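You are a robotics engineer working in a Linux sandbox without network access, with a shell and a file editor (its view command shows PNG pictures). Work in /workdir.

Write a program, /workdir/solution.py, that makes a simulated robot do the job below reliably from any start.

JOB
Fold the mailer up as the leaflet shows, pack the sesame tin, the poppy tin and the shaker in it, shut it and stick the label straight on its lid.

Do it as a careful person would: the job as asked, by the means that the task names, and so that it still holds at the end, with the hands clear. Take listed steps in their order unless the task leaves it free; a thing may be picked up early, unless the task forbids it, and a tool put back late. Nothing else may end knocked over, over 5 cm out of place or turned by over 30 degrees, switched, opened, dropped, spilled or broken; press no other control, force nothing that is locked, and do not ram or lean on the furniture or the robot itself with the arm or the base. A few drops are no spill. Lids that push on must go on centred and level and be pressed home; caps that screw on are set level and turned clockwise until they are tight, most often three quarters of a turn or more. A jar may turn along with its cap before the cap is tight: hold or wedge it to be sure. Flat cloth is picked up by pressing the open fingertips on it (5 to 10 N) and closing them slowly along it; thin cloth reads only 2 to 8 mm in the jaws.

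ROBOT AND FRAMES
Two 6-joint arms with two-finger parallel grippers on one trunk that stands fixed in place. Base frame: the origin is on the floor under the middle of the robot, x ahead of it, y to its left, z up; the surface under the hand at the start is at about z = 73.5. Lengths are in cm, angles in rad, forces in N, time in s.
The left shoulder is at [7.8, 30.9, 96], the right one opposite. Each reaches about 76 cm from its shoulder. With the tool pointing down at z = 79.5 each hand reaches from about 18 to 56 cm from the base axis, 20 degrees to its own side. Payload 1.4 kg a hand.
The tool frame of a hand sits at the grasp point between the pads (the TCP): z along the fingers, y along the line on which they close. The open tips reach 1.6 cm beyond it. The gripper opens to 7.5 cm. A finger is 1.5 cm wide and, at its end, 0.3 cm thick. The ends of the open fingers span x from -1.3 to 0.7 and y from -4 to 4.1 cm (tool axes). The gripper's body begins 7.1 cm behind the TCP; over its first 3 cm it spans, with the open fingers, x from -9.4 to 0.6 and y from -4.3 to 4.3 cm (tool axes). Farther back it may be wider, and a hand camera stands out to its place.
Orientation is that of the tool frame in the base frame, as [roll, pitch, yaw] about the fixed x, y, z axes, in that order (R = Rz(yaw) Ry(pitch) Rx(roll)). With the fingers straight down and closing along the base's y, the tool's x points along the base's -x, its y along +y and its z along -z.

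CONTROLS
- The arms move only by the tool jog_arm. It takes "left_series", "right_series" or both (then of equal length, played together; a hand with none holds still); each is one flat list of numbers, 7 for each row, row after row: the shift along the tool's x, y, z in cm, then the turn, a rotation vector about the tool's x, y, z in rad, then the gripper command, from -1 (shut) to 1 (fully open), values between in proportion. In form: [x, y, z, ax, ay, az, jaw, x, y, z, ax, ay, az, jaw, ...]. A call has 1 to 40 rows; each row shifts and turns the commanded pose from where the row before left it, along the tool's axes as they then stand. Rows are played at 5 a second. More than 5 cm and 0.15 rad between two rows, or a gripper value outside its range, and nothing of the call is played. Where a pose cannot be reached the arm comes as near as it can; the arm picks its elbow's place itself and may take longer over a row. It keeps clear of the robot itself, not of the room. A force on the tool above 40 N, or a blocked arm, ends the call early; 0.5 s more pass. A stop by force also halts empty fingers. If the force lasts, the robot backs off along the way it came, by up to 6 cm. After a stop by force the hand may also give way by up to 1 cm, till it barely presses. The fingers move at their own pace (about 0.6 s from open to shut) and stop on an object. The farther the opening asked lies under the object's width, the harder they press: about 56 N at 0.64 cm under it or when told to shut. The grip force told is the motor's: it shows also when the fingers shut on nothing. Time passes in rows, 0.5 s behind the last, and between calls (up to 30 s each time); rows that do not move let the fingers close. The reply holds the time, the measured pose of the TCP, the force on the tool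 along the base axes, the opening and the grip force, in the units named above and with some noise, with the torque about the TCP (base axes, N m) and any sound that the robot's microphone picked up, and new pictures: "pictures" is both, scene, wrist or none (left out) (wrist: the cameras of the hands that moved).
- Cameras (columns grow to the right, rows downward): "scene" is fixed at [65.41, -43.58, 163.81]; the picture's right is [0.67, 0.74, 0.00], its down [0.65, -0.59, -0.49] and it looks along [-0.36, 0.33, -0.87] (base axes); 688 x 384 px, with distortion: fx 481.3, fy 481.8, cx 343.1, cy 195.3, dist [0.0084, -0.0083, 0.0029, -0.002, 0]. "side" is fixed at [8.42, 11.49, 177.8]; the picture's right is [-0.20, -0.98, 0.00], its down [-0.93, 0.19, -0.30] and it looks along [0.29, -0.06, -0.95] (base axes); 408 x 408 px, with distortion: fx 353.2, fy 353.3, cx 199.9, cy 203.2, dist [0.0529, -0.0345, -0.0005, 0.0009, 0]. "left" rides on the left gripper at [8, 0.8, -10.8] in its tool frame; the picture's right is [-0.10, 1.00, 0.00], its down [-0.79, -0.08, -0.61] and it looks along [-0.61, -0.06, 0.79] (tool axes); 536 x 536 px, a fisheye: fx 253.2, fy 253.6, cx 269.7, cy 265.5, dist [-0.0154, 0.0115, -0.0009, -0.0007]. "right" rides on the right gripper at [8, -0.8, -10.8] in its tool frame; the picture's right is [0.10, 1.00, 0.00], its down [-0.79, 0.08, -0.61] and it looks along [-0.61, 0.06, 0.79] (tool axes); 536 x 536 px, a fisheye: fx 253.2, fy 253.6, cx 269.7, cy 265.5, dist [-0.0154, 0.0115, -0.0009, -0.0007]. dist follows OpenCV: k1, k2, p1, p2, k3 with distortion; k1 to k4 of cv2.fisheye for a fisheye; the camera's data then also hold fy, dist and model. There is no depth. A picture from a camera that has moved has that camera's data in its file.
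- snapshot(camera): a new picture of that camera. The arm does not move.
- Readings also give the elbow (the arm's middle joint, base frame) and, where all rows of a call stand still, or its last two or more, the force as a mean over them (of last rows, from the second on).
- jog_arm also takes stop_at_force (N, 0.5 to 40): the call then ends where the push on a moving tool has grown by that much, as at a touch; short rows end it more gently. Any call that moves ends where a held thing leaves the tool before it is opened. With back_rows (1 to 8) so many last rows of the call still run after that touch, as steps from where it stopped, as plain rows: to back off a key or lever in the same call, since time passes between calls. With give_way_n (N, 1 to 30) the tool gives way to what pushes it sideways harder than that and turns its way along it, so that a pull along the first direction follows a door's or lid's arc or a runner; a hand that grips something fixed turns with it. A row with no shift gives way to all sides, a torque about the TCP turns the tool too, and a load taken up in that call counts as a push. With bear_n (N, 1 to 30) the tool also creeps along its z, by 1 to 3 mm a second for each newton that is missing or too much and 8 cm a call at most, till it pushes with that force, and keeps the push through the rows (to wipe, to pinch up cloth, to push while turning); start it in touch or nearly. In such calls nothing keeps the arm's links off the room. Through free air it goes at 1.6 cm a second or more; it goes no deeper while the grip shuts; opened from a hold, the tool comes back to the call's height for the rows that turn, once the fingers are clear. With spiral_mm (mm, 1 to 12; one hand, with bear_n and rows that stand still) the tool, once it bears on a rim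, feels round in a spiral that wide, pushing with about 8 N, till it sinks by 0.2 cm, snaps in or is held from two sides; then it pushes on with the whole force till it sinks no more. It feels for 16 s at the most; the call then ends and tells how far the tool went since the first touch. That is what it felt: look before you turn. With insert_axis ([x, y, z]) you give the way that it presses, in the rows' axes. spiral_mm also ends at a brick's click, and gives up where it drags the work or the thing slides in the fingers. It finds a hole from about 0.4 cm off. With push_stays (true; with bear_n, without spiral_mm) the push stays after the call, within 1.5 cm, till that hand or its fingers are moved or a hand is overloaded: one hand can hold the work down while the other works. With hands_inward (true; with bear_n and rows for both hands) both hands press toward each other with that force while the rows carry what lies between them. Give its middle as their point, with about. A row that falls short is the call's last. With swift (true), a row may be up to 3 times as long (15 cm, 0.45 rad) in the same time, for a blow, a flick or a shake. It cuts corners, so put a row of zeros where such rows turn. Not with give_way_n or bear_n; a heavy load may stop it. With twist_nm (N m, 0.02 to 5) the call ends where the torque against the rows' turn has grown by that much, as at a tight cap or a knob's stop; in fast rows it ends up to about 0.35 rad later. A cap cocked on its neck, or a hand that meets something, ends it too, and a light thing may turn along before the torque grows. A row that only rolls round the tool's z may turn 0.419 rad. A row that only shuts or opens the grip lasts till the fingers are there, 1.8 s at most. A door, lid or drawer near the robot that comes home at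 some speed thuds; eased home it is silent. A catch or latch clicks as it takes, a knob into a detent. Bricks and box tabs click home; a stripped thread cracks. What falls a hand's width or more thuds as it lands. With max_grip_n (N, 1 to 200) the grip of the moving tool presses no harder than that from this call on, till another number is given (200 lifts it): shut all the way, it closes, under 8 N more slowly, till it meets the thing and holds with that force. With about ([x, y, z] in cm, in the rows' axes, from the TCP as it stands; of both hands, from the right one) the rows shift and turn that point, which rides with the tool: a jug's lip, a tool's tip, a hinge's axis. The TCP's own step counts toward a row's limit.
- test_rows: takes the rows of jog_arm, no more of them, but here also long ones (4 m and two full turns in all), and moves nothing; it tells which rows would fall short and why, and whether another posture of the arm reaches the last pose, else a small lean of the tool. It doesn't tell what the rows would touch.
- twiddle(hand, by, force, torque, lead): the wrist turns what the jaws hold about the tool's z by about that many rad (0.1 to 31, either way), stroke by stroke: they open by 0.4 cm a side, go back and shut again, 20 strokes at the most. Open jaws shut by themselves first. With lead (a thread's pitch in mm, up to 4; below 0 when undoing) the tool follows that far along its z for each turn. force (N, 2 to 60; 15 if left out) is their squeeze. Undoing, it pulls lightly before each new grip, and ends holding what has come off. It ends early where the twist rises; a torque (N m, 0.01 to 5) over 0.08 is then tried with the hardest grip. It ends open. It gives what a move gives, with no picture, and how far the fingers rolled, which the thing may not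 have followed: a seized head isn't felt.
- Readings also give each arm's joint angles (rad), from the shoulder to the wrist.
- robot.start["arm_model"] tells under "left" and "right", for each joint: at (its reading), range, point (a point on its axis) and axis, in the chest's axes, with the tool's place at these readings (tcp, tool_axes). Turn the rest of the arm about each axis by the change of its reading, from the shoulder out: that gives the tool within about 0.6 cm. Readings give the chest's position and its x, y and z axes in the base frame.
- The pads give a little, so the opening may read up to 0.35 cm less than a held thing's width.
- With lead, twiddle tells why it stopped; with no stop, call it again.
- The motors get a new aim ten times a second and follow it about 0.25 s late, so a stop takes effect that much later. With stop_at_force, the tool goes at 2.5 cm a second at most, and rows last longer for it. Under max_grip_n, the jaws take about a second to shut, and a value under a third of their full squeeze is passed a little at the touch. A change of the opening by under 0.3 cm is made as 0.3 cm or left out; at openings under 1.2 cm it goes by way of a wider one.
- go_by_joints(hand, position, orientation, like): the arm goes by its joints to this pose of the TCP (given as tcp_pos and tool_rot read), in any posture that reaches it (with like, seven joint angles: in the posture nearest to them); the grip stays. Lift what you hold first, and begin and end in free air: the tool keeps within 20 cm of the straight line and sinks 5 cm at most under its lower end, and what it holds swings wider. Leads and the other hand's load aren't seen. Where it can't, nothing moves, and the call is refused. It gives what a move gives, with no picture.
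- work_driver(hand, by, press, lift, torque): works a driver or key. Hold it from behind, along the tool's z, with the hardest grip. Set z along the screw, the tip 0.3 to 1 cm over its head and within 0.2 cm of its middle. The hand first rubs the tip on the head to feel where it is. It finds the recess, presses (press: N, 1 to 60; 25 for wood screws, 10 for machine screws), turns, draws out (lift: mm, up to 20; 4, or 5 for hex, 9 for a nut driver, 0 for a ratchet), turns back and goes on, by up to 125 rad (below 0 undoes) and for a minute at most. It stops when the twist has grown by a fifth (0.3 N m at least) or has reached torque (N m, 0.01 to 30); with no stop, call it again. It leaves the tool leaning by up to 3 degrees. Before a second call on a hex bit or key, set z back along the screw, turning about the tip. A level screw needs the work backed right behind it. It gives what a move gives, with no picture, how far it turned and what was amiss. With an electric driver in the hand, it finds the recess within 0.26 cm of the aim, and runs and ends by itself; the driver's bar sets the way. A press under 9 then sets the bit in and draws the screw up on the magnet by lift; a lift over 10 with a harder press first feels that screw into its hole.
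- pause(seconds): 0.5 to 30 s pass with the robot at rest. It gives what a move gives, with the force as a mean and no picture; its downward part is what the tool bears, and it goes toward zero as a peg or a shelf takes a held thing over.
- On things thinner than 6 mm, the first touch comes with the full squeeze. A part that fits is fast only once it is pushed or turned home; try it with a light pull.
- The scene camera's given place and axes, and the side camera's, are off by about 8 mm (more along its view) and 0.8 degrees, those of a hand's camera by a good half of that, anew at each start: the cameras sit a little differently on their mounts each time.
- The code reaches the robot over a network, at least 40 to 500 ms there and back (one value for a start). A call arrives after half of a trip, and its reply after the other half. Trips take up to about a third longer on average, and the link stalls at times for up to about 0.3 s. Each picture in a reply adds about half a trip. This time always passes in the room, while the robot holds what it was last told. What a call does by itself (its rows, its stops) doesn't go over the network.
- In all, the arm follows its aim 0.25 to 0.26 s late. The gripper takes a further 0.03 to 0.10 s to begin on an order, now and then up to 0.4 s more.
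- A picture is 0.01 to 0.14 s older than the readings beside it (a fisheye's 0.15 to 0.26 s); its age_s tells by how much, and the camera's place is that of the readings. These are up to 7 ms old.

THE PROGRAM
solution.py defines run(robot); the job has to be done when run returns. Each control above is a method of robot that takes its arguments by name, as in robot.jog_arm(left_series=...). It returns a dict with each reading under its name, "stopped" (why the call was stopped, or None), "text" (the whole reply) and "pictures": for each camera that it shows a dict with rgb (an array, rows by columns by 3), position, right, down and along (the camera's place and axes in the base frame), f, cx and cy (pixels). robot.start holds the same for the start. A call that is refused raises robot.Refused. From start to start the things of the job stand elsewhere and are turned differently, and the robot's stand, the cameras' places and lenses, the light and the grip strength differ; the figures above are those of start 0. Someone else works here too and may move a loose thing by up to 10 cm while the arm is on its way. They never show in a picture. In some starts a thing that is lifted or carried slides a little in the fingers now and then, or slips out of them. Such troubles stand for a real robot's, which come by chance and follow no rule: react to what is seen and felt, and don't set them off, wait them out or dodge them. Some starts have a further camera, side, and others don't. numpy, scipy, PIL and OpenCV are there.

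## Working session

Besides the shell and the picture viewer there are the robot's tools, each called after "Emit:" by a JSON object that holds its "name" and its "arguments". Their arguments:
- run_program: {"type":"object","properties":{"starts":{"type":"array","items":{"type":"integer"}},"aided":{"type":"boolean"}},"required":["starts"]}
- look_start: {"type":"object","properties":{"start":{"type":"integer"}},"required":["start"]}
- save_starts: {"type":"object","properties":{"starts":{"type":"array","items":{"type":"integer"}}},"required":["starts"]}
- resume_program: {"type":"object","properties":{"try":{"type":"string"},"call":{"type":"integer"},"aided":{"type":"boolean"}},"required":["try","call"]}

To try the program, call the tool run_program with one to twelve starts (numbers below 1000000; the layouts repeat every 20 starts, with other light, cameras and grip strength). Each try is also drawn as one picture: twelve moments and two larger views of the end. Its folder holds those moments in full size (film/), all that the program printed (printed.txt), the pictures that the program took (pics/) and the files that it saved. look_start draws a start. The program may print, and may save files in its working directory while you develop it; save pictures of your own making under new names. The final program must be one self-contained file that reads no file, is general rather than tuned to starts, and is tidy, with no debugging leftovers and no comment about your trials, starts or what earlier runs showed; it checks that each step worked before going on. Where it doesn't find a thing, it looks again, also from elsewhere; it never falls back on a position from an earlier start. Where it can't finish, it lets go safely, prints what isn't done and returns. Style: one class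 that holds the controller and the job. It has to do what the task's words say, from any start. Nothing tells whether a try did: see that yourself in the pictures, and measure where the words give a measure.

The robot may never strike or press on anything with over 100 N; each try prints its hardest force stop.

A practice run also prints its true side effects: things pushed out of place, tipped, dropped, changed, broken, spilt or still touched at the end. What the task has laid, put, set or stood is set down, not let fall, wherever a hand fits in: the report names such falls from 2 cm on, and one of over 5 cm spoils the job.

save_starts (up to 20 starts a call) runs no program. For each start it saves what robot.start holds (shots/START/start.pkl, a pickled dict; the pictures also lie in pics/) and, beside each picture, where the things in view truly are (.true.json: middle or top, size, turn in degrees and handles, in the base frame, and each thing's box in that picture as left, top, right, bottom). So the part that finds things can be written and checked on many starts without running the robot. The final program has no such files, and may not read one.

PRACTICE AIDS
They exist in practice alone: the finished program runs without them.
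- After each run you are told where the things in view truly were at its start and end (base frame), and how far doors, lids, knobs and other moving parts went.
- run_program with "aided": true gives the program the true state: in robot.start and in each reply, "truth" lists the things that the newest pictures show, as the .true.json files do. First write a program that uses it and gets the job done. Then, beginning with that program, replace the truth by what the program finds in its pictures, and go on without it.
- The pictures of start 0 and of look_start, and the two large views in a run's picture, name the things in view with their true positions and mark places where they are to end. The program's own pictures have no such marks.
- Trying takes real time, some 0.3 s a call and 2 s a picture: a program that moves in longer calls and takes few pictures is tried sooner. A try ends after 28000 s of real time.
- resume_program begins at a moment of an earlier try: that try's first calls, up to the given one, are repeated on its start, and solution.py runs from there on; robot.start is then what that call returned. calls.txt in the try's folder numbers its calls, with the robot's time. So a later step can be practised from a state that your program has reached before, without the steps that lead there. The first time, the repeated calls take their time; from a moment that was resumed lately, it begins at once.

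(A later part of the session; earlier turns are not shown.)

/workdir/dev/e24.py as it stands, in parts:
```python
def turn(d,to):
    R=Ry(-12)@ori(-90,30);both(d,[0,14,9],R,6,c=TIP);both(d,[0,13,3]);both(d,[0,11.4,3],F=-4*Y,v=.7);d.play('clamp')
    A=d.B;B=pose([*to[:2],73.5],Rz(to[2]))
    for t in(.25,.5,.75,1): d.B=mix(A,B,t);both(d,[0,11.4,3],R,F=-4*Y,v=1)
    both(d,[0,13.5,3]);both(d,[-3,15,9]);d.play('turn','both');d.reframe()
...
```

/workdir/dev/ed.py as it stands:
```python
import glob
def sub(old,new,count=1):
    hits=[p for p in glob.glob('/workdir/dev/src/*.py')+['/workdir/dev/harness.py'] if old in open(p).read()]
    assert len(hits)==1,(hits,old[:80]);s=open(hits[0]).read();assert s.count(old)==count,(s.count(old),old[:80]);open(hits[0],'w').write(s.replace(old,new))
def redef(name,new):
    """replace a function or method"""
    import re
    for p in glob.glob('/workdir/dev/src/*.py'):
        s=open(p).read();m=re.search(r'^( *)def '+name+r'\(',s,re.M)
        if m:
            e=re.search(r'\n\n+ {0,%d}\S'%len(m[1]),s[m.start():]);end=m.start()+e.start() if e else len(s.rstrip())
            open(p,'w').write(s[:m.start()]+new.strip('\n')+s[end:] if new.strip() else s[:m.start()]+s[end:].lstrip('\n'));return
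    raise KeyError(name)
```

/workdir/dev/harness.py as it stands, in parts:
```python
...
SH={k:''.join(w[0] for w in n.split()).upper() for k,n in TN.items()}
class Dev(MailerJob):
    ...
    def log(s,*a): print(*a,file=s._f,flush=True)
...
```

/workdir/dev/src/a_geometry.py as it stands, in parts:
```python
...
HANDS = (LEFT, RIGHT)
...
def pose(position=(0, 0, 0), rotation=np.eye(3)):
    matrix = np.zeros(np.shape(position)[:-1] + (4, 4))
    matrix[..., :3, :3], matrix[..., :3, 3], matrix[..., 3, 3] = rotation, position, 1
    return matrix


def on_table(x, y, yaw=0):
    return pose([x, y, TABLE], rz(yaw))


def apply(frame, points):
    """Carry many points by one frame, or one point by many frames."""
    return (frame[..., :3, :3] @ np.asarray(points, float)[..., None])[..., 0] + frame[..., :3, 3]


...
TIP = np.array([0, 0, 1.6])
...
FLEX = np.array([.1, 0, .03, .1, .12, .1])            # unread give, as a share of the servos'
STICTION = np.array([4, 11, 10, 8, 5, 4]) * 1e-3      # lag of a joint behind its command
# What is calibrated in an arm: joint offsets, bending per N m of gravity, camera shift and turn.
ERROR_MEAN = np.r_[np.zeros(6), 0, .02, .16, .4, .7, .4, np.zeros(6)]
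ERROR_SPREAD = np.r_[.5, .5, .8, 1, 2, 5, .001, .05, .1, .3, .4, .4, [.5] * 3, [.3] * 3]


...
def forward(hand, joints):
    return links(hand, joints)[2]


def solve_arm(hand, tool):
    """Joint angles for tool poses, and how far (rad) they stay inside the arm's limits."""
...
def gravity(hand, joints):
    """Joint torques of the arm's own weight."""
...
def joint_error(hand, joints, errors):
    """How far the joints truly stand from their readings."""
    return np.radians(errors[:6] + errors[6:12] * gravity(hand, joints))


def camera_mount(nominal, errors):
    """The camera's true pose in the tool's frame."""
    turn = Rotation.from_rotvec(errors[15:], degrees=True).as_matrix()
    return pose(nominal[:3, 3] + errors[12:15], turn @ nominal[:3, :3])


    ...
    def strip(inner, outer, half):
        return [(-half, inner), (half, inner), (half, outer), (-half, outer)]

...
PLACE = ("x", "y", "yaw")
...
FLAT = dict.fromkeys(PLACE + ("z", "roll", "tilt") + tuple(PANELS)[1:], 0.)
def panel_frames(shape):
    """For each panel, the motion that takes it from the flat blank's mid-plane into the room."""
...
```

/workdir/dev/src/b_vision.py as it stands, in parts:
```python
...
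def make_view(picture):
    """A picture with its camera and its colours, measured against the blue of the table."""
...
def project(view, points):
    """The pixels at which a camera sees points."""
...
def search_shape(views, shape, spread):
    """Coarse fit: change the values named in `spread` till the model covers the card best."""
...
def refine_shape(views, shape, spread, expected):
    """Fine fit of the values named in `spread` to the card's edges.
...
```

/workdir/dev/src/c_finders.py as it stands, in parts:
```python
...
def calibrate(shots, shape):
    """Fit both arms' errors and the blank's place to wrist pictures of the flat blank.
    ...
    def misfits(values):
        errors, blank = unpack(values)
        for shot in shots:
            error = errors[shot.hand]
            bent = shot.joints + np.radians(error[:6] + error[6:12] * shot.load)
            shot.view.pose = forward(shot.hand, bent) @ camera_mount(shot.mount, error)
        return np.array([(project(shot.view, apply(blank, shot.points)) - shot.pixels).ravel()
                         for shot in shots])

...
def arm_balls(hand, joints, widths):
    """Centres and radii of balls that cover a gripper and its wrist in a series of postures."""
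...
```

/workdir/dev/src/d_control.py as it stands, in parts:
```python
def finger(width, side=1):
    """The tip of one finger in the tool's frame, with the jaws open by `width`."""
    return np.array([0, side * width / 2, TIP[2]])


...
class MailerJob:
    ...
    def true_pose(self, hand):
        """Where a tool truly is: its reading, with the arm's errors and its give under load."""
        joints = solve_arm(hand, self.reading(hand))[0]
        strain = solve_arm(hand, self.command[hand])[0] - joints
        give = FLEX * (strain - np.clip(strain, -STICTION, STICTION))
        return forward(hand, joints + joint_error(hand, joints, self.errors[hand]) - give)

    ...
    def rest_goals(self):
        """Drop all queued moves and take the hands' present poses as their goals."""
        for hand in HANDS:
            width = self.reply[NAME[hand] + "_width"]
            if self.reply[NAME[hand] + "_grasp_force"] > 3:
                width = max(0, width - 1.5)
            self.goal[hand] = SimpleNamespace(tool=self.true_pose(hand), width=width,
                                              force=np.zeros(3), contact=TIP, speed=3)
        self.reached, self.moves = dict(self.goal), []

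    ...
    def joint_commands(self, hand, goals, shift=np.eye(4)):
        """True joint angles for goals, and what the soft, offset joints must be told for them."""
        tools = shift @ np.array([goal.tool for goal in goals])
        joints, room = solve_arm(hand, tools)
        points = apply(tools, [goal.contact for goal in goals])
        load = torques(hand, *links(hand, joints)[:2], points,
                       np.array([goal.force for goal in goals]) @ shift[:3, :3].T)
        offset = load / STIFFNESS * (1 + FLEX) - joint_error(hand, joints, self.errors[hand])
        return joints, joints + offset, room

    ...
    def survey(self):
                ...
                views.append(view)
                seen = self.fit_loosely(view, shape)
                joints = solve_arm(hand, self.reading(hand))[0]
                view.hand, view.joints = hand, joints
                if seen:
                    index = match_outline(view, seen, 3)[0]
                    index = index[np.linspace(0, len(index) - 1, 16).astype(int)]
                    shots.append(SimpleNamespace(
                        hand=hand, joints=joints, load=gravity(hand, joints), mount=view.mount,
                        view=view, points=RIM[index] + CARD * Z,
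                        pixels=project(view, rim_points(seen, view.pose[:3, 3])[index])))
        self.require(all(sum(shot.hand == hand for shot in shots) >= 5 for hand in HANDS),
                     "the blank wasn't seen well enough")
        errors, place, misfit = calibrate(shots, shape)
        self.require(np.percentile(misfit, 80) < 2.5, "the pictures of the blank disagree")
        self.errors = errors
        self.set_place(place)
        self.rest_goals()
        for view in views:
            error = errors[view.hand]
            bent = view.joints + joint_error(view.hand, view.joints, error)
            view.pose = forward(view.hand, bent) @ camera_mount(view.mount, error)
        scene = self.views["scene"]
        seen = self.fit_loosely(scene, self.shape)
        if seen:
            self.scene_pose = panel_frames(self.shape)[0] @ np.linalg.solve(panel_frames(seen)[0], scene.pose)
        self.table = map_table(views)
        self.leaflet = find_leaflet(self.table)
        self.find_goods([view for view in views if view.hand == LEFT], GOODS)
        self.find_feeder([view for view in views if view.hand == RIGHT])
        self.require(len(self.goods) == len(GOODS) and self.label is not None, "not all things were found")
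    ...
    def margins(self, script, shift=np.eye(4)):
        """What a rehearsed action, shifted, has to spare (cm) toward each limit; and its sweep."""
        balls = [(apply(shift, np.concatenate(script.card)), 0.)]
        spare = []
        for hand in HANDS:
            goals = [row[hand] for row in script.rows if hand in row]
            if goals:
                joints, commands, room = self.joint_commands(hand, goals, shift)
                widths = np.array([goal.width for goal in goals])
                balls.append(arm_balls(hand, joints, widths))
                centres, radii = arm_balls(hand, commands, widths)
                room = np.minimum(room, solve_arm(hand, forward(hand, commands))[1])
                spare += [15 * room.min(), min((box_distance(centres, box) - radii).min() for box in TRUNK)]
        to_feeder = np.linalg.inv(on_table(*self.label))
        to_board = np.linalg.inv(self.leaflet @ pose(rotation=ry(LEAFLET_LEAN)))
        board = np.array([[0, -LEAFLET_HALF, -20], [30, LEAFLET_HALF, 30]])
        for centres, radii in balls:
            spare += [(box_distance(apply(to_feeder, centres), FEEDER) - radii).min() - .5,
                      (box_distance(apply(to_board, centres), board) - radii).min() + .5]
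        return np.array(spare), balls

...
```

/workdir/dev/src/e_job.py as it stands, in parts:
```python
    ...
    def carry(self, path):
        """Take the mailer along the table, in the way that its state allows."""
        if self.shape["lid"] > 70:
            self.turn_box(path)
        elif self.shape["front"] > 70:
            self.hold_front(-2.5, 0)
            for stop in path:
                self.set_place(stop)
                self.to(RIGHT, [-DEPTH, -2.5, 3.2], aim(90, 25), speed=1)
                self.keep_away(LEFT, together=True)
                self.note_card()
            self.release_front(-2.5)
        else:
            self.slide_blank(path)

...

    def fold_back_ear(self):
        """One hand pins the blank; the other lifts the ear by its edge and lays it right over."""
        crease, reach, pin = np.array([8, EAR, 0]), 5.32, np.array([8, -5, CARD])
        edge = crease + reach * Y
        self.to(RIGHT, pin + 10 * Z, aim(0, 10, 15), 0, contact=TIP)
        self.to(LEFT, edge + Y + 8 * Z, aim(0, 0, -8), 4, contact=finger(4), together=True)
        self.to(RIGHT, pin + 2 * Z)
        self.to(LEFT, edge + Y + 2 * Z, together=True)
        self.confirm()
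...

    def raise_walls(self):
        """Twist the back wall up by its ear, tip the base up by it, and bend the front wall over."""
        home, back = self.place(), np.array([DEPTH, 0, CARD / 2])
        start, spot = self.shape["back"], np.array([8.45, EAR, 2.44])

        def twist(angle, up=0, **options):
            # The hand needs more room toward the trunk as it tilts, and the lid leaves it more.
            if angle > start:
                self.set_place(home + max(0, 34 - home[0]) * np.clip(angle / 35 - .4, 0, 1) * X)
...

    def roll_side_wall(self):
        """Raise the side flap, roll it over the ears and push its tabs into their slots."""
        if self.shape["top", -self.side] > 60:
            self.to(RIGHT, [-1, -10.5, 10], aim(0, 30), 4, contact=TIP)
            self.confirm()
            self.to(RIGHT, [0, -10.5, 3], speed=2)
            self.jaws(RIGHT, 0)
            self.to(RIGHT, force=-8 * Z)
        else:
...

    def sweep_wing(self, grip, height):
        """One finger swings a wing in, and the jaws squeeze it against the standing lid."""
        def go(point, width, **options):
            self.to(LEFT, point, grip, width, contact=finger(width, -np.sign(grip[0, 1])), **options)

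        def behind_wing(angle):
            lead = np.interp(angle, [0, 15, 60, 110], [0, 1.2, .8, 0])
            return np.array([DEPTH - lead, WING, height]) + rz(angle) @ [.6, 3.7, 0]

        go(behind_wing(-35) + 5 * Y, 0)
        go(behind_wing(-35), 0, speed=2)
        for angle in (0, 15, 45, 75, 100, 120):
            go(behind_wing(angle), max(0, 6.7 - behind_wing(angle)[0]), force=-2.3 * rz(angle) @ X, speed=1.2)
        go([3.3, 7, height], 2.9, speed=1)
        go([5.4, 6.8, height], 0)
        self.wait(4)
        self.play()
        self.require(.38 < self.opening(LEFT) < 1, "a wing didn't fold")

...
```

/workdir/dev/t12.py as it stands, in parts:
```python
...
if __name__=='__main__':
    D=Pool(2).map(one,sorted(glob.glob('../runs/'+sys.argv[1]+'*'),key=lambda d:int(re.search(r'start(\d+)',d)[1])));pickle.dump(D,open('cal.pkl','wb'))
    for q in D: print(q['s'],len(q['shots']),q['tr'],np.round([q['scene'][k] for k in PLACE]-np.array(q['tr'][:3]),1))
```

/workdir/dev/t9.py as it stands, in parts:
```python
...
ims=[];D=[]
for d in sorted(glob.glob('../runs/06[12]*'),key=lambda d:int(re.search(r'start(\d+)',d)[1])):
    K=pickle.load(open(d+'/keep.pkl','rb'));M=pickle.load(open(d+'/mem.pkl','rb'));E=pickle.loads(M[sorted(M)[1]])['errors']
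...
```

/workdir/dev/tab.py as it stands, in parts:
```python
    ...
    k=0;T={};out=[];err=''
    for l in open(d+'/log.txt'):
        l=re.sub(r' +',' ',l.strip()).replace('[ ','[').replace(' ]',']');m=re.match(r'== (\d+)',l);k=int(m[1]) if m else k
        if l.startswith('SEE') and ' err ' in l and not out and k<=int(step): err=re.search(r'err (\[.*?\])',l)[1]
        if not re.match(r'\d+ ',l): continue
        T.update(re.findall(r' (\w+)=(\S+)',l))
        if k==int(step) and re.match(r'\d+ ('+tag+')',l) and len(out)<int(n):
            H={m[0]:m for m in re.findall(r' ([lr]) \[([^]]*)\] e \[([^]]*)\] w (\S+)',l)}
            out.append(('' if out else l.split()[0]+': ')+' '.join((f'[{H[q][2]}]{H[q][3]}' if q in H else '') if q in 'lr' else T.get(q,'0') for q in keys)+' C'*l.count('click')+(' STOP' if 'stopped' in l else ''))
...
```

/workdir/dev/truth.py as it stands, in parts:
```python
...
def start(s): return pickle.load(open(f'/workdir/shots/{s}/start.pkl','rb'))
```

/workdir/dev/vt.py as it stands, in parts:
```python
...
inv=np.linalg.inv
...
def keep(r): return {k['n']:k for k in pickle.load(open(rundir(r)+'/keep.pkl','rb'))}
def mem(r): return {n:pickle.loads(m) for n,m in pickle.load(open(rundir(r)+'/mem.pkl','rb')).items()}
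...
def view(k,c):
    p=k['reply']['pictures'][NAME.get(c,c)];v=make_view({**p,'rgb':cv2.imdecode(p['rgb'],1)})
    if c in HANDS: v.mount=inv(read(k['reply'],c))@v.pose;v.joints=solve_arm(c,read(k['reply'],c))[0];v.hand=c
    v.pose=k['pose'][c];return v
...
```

```bash
cd /workdir/dev; cp -r src src_062; cat > p.py <<'E'
from ed import *
sub('''# What is calibrated in an arm: joint offsets, bending per N m of gravity, camera shift and turn.
ERROR_MEAN = np.r_[np.zeros(6), 0, .02, .16, .4, .7, .4, np.zeros(6)]
ERROR_SPREAD = np.r_[.5, .5, .8, 1, 2, 5, .001, .05, .1, .3, .4, .4, [.5] * 3, [.3] * 3]
''','''# What is calibrated in an arm: six joint offsets, six bendings per N m of gravity, the camera's
# shift and turn, and the tool's shift in the posture HOME, where the readings are nearly right.
ERROR_MEAN = np.r_[0, -.3, .45, -.85, 0, 0, 0, .025, .13, .42, .6, .4, -.15, 0, .13, 0, .15, 0, .53, 0, .53]
ERROR_SPREAD = np.r_[.4, .3, .55, 1.5, 1.5, 3.5, .001, .02, [.1] * 4, [.35] * 3, [.25] * 3, [.15] * 3]
HOME = np.array([0, .2, 2.16, .7, np.pi / 2, 0])
''')
sub('''def camera_mount(nominal, errors):''','''def arm_shift(hand, errors):
    """How far a whole arm truly stands from where it is drawn."""
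    return (forward(hand, HOME) - forward(hand, HOME + np.radians(errors[:6])))[:3, 3] + errors[18:]


def true_tool(hand, joints, errors):
    return pose(arm_shift(hand, errors)) @ forward(hand, joints + joint_error(hand, joints, errors))


def camera_mount(nominal, errors):''')
sub('errors[15:], degrees','errors[15:18], degrees')
sub('''        for shot in shots:
            error = errors[shot.hand]
            bent = shot.joints + np.radians(error[:6] + error[6:12] * shot.load)
            shot.view.pose = forward(shot.hand, bent) @ camera_mount(shot.mount, error)
''','''        for hand in HANDS:
            own = [shot for shot in shots if shot.hand == hand]
            tools = true_tool(hand, np.array([shot.joints for shot in own]), errors[hand])
            for shot, tool in zip(own, tools @ camera_mount(own[0].mount, errors[hand])):
                shot.view.pose = tool
''')
sub('''        return forward(hand, joints + joint_error(hand, joints, self.errors[hand]) - give)''','''        return true_tool(hand, joints - give, self.errors[hand])''')
sub('''        tools = shift @ np.array([goal.tool for goal in goals])''','''        tools = pose(-arm_shift(hand, self.errors[hand])) @ shift @ np.array([goal.tool for goal in goals])''')
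sub('''                balls.append(arm_balls(hand, joints, widths))
''','''                centres, radii = arm_balls(hand, joints, widths)
                balls.append((centres + arm_shift(hand, self.errors[hand]), radii))
''')
sub('''            bent = view.joints + joint_error(view.hand, view.joints, error)
            view.pose = forward(view.hand, bent) @ camera_mount(view.mount, error)
''','''            view.pose = true_tool(view.hand, view.joints, error) @ camera_mount(view.mount, error)
''')
sub('''joints=joints, load=gravity(hand, joints), mount''','''joints=joints, mount''')
E
python3 p.py; cat > t17.py <<'E'
from vt import *
import vt
from multiprocessing import Pool
D=pickle.load(open('cal.pkl','rb'));S0=ERROR_SPREAD.copy()
def one(q):
    o=[]
    for g in(1,.5):
        vt.ERROR_SPREAD[:]=S0*g;t=time.time();e,p,m=calibrate(q['shots'],dict(zip(PLACE,q['tr'])));o.append((e,p-q['tr'][:3],np.percentile(m,80),time.time()-t))
    return o
if __name__=='__main__':
    R=Pool(2).map(one,D);pickle.dump({q['s']:[a[0] for a in r] for q,r in zip(D,R)},open('errs.pkl','wb'))
    for q,r in zip(D,R): print(q['s'],*[x for a in r for x in(a[1].round(1),round(a[2],1))],round(r[0][3],1))
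    for i in(0,1): a=np.array([r[i][1] for r in R]);print(a.mean(0),a.std(0))
E
OMP_NUM_THREADS=1 python3 t17.py | sed -e 's/  */ /g'
```

```text
0 [ 0. -0.1 0.3] 0.7 [ 0. -0.1 0.3] 0.8 1.2
1 [-0. 0.1 0.3] 1.0 [-0. 0.1 0.4] 1.0 1.3
2 [-0. -0.1 -0.3] 1.1 [-0.1 -0.1 -0.3] 1.2 1.2
4 [ 0.1 -0. -0.1] 0.8 [ 0.1 -0. -0.1] 0.8 1.1
6 [-0. 0. -0.] 1.0 [-0.1 0. 0. ] 1.0 1.3
7 [0.1 0. 0.6] 1.4 [0. 0.1 0.6] 1.4 1.3
9 [-0. -0. -0.] 0.8 [-0.1 -0. -0. ] 0.8 1.2
10 [-0. -0.1 0.3] 1.0 [-0. -0.2 0.3] 1.0 1.3
11 [-0.1 -0.1 -0.3] 1.4 [-0.1 -0.1 -0.2] 1.4 1.2
13 [ 0. -0.1 -0.3] 0.7 [ 0.1 -0.1 -0.3] 0.7 1.2
14 [-0.1 -0.1 0.3] 1.3 [-0. -0.1 0.2] 1.3 1.4
15 [-0.1 -0. -0.3] 1.0 [-0.1 -0.1 -0.2] 1.1 1.1
16 [-0. 0.1 0.5] 1.1 [-0. 0.1 0.5] 1.2 1.3
17 [ 0. -0.1 0.6] 0.8 [ 0. -0.1 0.7] 0.8 1.2
18 [-0.1 0. -0.3] 1.1 [-0.1 -0. -0.3] 1.2 1.1
19 [ 0. -0. -0.1] 0.9 [ 0. -0. -0.1] 0.9 1.2
[-0.01 -0.04 0.07] [0.06 0.07 0.33]
[-0.02 -0.05 0.09] [0.05 0.07 0.33]
```

```bash
cd /workdir/dev; cat > t18.py <<'E'
from vt import *
from multiprocessing import Pool
D=pickle.load(open('cal.pkl','rb'))
def fit(q,fn,sp):
    sp=np.array(sp,float);m=len(sp)
    def un(x): return {h:(ERROR_MEAN+ERROR_SPREAD*p[:21],p[21:]*sp) for h,p in zip(HANDS,np.split(x[3:],2))}
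    S={h:[s for s in q['shots'] if s.hand==h] for h in HANDS};J={h:np.array([s.joints for s in S[h]]) for h in HANDS};L={h:np.array([s.load for s in S[h]]) for h in HANDS};C={h:np.array([s.cmd-s.joints for s in S[h]]) for h in HANDS}
    def res(x):
        B=on_table(*x[:3]);U=un(x);o=[]
        for h in HANDS:
            e,g=U[h];dj=np.diff(J[h],axis=0,prepend=J[h][:1]-C[h][:1]*10)
            for s,T in zip(S[h],true_tool(h,J[h]+np.radians(fn(g,J[h],L[h],dj)),e)@camera_mount(S[h][0].mount,e)):
                s.view.pose=T;o.append((project(s.view,apply(B,s.points))-s.pixels).ravel())
        return np.array(o)
    f=least_squares(lambda x:np.r_[.5*res(x).ravel(),x[3:]],np.r_[q['tr'][:3],np.zeros(2*(21+m))],method='lm',xtol=1e-4);return 2*f.cost,np.array([un(f.x)[h][1] for h in HANDS]),np.array([un(f.x)[h][0] for h in HANDS])
V={'none':(lambda g,j,l,d:0,[]),'gsign':(lambda g,j,l,d:g*np.tanh(l/.1),[.001,.001,.001,.5,.5,.001]),'dir':(lambda g,j,l,d:g*np.tanh(d/.02),[.3]*6),'gain':(lambda g,j,l,d:g*(j-HOME),[1]*6)}
def one(q): return {k:fit(q,*v) for k,v in V.items()}
if __name__=='__main__':
    R=Pool(2).map(one,D)
    for k in V:
        print(k,np.round([r[k][0] for r in R]));g=np.concatenate([r[k][1] for r in R]);print(g.mean(0),g.std(0));g=np.concatenate([r[k][2] for r in R]);print(g.mean(0),g.std(0),sep='\n')
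E
OMP_NUM_THREADS=1 python3 t18.py | sed -e 's/  */ /g'
```

```text
none [ 91. 124. 125. 94. 101. 258. 88. 163. 234. 60. 199. 199. 158. 71. 138. 122.]
[] []
[ 0.11 -0.37 0.76 -1.18 0.29 0.05 0. 0.03 0.13 0.41 0.61 0.4 -0.15 0.06 0.11 0.02 0.17 -0. 0.53 -0. 0.5 ]
[0.3 0.14 0.29 1.63 1.35 3.24 0. 0.01 0.06 0.04 0.02 0. 0.35 0.33 0.31 0.23 0.16 0.04 0.05 0.11 0.05]
gsign [ 80. 113. 119. 86. 92. 246. 78. 150. 219. 57. 195. 195. 144. 68. 128. 115.]
[ 0. -0. 0. 0.13 0.1 0. ] [0. 0. 0. 0.06 0.08 0. ]
[ 0.1 -0.34 0.81 -1.21 0.2 0.05 0. 0.03 0.1 0.41 0.59 0.4 -0.14 0.06 0.24 0.02 0.17 -0. 0.53 -0. 0.56]
[0.3 0.14 0.3 1.65 1.33 3.23 0. 0.01 0.07 0.03 0.01 0. 0.35 0.33 0.27 0.22 0.16 0.04 0.05 0.12 0.05]
dir [ 55. 102. 100. 71. 72. 201. 68. 131. 185. 42. 173. 153. 120. 50. 107. 93.]
[-0.12 0.03 0.02 0.02 -0.09 0.01] [0.03 0.09 0.07 0.05 0.04 0.08]
[ 0.07 -0.34 0.41 -0.91 0.24 0.02 0. 0.03 0.15 0.43 0.6 0.4 -0.14 0.06 0.09 -0. 0.11 -0. 0.53 0. 0.48]
[0.24 0.15 0.38 1.53 1.32 3.24 0. 0.01 0.06 0.02 0.02 0. 0.35 0.34 0.32 0.22 0.14 0.04 0.04 0.11 0.05]
gain [ 73. 106. 112. 85. 87. 224. 79. 150. 204. 55. 184. 161. 129. 62. 122. 107.]
[-0.49 0.51 0.4 0.16 -0.09 0.05] [0.28 0.55 0.42 0.23 0.16 0.06]
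[ 0.17 -0.34 0.46 -0.95 0.19 -0.05 0. 0.03 0.15 0.43 0.6 0.4 -0.16 0.05 0.13 0.02 0.16 -0. 0.53 -0. 0.5 ]
[0.26 0.07 0.27 1.49 1.33 3.23 0. 0. 0.06 0.01 0. 0. 0.35 0.33 0.27 0.22 0.15 0.04 0.04 0.09 0.04]
```

```bash
cd /workdir/dev; cat > t19.py <<'E'
from vt import *
E=pickle.load(open('errs.pkl','rb'));O={}
for d in sorted(glob.glob('../runs/06[12]*'),key=lambda d:int(re.search(r'start(\d+)',d)[1])):
    s=d.split('start')[1];C=pickle.load(open(d+'/calls.pkl','rb'));T={};seen=set()
    for l in open(d+'/log.txt'):
        l=re.sub(r' +',' ',l.strip()).replace('[ ','[').replace(' ]',']');m=re.match(r'== (\d+)',l);k=int(m[1]) if m else k
        m=re.match(r'(\d+) (\w+)',l)
        if not m or '!!' in l: continue
        T.update(re.findall(r' (\w+)=(\S+)',l));n=int(m[1]);tag=m[2];H={1 if q[0]=='l' else -1:np.array(q[1].split(),float) for q in re.findall(r' ([lr]) \[([^]]*)\] e',l)}
        def tip(h,c=TIP):
            cmd,rd=C[n-1][h][:2];j=solve_arm(h,rd)[0];st=solve_arm(h,cmd)[0]-j;return apply(inv(on_table(*eval(T['M'])[:3]))@true_tool(h,j-FLEX*(st-np.clip(st,-STICTION,STICTION)),E[s][0][h]),c)
        first=(k,tag) not in seen;seen.add((k,tag))
        if tag=='fold_back_ear' and first:
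            h=1 if k==2 else -1;O.setdefault('pin z',[]).append((H[-h][2],tip(-h)[2]));p=tip(h,finger(4,h));O.setdefault('flick z',[]).append((H[h][2],p[2]));O.setdefault('flick v',[]).append((h*H[h][1],h*p[1]))
        if tag=='hold_front' and k>=6:
            for h in H:
                if C[n-1][h][4]<1 and C[n-1][h][4]>.1: O.setdefault('front u',[]).append((H[h][0],tip(h)[0]))
        if tag=='raise_walls' and first: O.setdefault('ear v',[]).append((H[1][1],tip(1)[1]))
        if tag=='roll_side_wall':
            for h in H:
                if .7<C[n-1][h][4]<1: O.setdefault(f'wall v{h}',[]).append((H[h][1]*h,tip(h)[1]*h));O.setdefault(f'wall z{h}',[]).append((H[h][2],tip(h)[2]))
        if tag=='sweep_wing' and -1 in H: print(s,n,H[-1],tip(-1))
for k,v in O.items(): v=np.array(v);print(k,len(v),v.mean(0),v.std(0))
E
OMP_NUM_THREADS=1 python3 t19.py | sed -e 's/  */ /g'
```

```text
Traceback (most recent call last):
  File "/workdir/dev/t19.py", line 14, in <module>
    h=1 if k==2 else -1;O.setdefault('pin z',[]).append((H[-h][2],tip(-h)[2]));p=tip(h,finger(4,h));O.setdefault('flick z',[]).append((H[h][2],p[2]));O.setdefault('flick v',[]).append((h*H[h][1],h*p[1]))
                                                                  ~~~^^^^
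  File "/workdir/dev/t19.py", line 11, in tip
    cmd,rd=C[n-1][h][:2];j=solve_arm(h,rd)[0];st=solve_arm(h,cmd)[0]-j;return apply(inv(on_table(*eval(T['M'])[:3]))@true_tool(h,j-FLEX*(st-np.clip(st,-STICTION,STICTION)),E[s][0][h]),c)
                                                                                                       ~^^^^^
KeyError: 'M'
```

```bash
cd /workdir/dev; sed -i "s/T={};seen=set()/T={'M':str([q['tr'] for q in pickle.load(open('cal.pkl','rb')) if q['s']==s][0])};seen=set()/" t19.py; OMP_NUM_THREADS=1 python3 t19.py | sed -e 's/  */ /g'
```

```text
4 113 [ 5.5 -7.8 13.6] [ 5.37 -8.11 13.63]
9 120 [ 5.5 -7.6 13.6] [ 5.44 -7.68 13.71]
15 131 [ 6.5 -7.7 13.5] [ 7.1 -7.9 13.67]
15 143 [ 5.9 -7. 13.9] [ 5.9 -7.49 14.08]
15 152 [ 6.7 -9. 13.9] [ 5.82 -9.35 14.07]
15 161 [ 5.8 -7.1 14.1] [ 5.69 -7.2 14.26]
15 170 [ 5.9 -7.1 13.9] [ 5.72 -7.44 14.06]
16 129 [ 5.9 -7.6 13.8] [ 5.49 -7.78 13.74]
17 112 [ 5.2 -7.6 13.3] [ 5.43 -7.88 13.22]
pin z 32 [0.38 0.53] [0.15 0.12]
flick z 32 [0.16 0.29] [0.11 0.09]
flick v 32 [15.63 15.69] [0.12 0.11]
ear v 16 [10.51 10.58] [0.09 0.11]
front u 87 [-5.62 -5.67] [0.19 0.14]
wall v1 14 [10.36 10.55] [0.16 0.12]
wall z1 14 [2.68 2.96] [0.2 0.23]
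wall v-1 60 [10.47 10.64] [0.19 0.15]
wall z-1 60 [1.35 1.37] [0.85 0.85]
```

```bash
cd /workdir/dev; cat > t20.py <<'E'
from vt import *
from multiprocessing import Pool
E=pickle.load(open('errs.pkl','rb'));TR={q['s']:q['tr'] for q in pickle.load(open('cal.pkl','rb'))}
def nview(k,h,s):
    v=view(k,h);j=v.joints;st=solve_arm(h,k['cmd'][h])[0]-j;e=E[s][0][h];v.pose=true_tool(h,j-FLEX*(st-np.clip(st,-STICTION,STICTION)),e)@camera_mount(v.mount,e);return v
def scene(K,s,sp):
    k=K[10];sh={**FLAT,**dict(zip(PLACE,TR[s]))};sh=refine_shape([nview(K[n],h,s) for n in(3,10) for h in HANDS],sh,dict(x=2,y=2,yaw=5),sh).shape
    p=k['reply']['pictures']['scene'];v=make_view({**p,'rgb':cv2.imdecode(p['rgb'],1)});g=search_shape([v],sh,dict(x=1.5,y=1.5,yaw=5));f=refine_shape([v],g,dict(x=3,y=3,yaw=8,z=1,roll=sp,tilt=sp),sh).shape
    return panel_frames(sh)[0]@np.linalg.solve(panel_frames(f)[0],v.pose)
def one(d):
    s=d.split('start')[1];K=keep(d.split('/')[-1]);st=sorted(pickle.load(open(d+'/mem.pkl','rb')).items());o=[];SP=scene(K,s,.5)
    for n,k in K.items():
        if 'fit' in k and 'M' in k['fresh'] and k['tr']['M'][3]<1 and n<140:
            step=pickle.loads([m for c,m in st if c<n][-1])['k'];V=[nview(k,1,s),nview(k,-1,s),view(k,'scene')];V[2].pose=SP
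            sh={**k['fit'],**{q:k['tr'].get(SH[q],0) for q in SH},**dict(zip(PLACE,k['tr']['M']))};e=[]
            for W in([V[0]],[V[1]],[V[2]],V):
                f=refine_shape(W,sh,dict(x=2.5,y=2.5,yaw=8),sh);e+=list(np.array([f.shape[q] for q in PLACE])-k['tr']['M'][:3]) if f.points>50 else [np.nan]*3
            sh={**k['fit'],**dict(zip(PLACE,k['tr']['M']))};f=refine_shape(V,sh,dict(x=2.5,y=2.5,yaw=8),sh);e+=list(np.array([f.shape[q] for q in PLACE])-k['tr']['M'][:3])
            o.append([step,*e])
    return o
if __name__=='__main__':
    A=np.concatenate(Pool(2).map(one,['../runs/061_start16']+['../runs/062_start%d'%i for i in(4,9,15,17,14)]))
    for s in np.unique(A[:,0]): a=A[A[:,0]==s,1:];print(int(s),len(a),*np.nanmean(a,0).round(1).reshape(5,3),'sd',*np.nanstd(a,0).round(1).reshape(5,3)[2:])
E
time OMP_NUM_THREADS=1 python3 t20.py | sed -e 's/  */ /g' -e 's/-\?0\. /0 /g' -e 's/0\././g'
```

```text
0 5 [ 0 0 .3] [-.1 -.1 .2] [0 -.1 .1] [0 -.1 .2] [0 -.1 .2] sd [.1 0 .3] [.1 0 .3] [.1 0 .3]
1 21 [-.1 -.1 .2] [-.1 -.1 .3] [0 -.1 .3] [-.1 -.1 .2] [-.1 -.1 .2] sd [.1 .1 .3] [.1 .1 .3] [.1 .1 .3]
2 16 [ 0 0 .1] [ 0 -.1 0 ] [0 -.1 .1] [ 0 -.1 .1] [ 0 -.1 .1] sd [.1 0 .3] [.1 .1 .3] [.1 .1 .3]
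3 16 [ .1 -.2 .2] [ 0 -.1 .2] [0 -.1 .1] [ 0 -.1 .2] [ 0 -.1 .2] sd [.1 0 .3] [.1 .1 .3] [.1 .1 .3]
4 32 [0 0 .] [ 0 -.1 .1] [0 -.1 .2] [ 0 -.1 .2] [ 0 -.1 .2] sd [.1 .1 .4] [.1 .1 .3] [.1 .1 .3]
5 30 [.1 0 0 ] [ .1 -.1 -.1] [ .1 -.1 0 ] [ .1 -.1 .1] [ .1 -.1 .1] sd [.1 .1 .4] [.1 .1 .3] [.1 .1 .3]
6 24 [.1 0 .2] [ .1 -.1 0 ] [ .1 0 .1] [ .1 0 .2] [ .1 0 .1] sd [.1 .1 .3] [.1 .1 .3] [.1 .1 .3]
7 11 [.1 0 .2] [0 -.2 .3] [ .2 -.1 0 ] [ 0 -.1 .2] [ 0 -.1 .2] sd [.1 .1 .4] [.1 .1 .3] [.1 .1 .3]
8 13 [0 .1 0 ] [ .1 -.1 .1] [ .1 -.1 0 ] [ .1 -.1 .2] [ .1 -.1 .2] sd [.1 .1 .6] [.1 .1 .5] [.1 .1 .4]
9 19 [ .1 0 .2] [ .1 -.1 .2] [ .1 -.1 .2] [ .1 0 .1] [ .1 -.1 .1] sd [.1 .1 .5] [.1 .1 .4] [.1 .1 .4]
10 37 [ .1 0 0 ] [ .2 -.1 0 ] [.1 .1 .1] [ .1 0 -.1] [ .1 -.1 0 ] sd [.1 .1 .3] [.1 .1 .5] [.1 .1 .4]
11 30 [ .1 0 .2] [ .1 -.1 .2] [.1 0 .2] [ .1 0 .1] [ .1 -.1 .1] sd [.1 .1 .4] [.1 .1 .5] [.1 .1 .5]
12 25 [ .1 -.1 -.1] [ .2 -.1 -.5] [.1 0 .1] [ .1 -.1 -.2] [ .1 -.1 -.3] sd [.1 .1 .3] [.1 .1 .4] [.1 .1 .5]
13 12 [ .1 -.2 .1] [ .2 -.1 -.1] [ .2 -.1 -.1] [ .2 -.1 -.3] [ .1 -.1 -.2] sd [.1 .1 .7] [.1 .2 .3] [.2 .1 .3]
14 5 [.3 .1 .9] [ .1 0 -.8] [.1 .1 .3] [.2 0 .2] [.2 .1 .3] sd [0 .1 .5] [0 .1 .2] [.1 .2 .3]
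real	0m50.018s
user	1m36.042s
sys	0m0.434s
```

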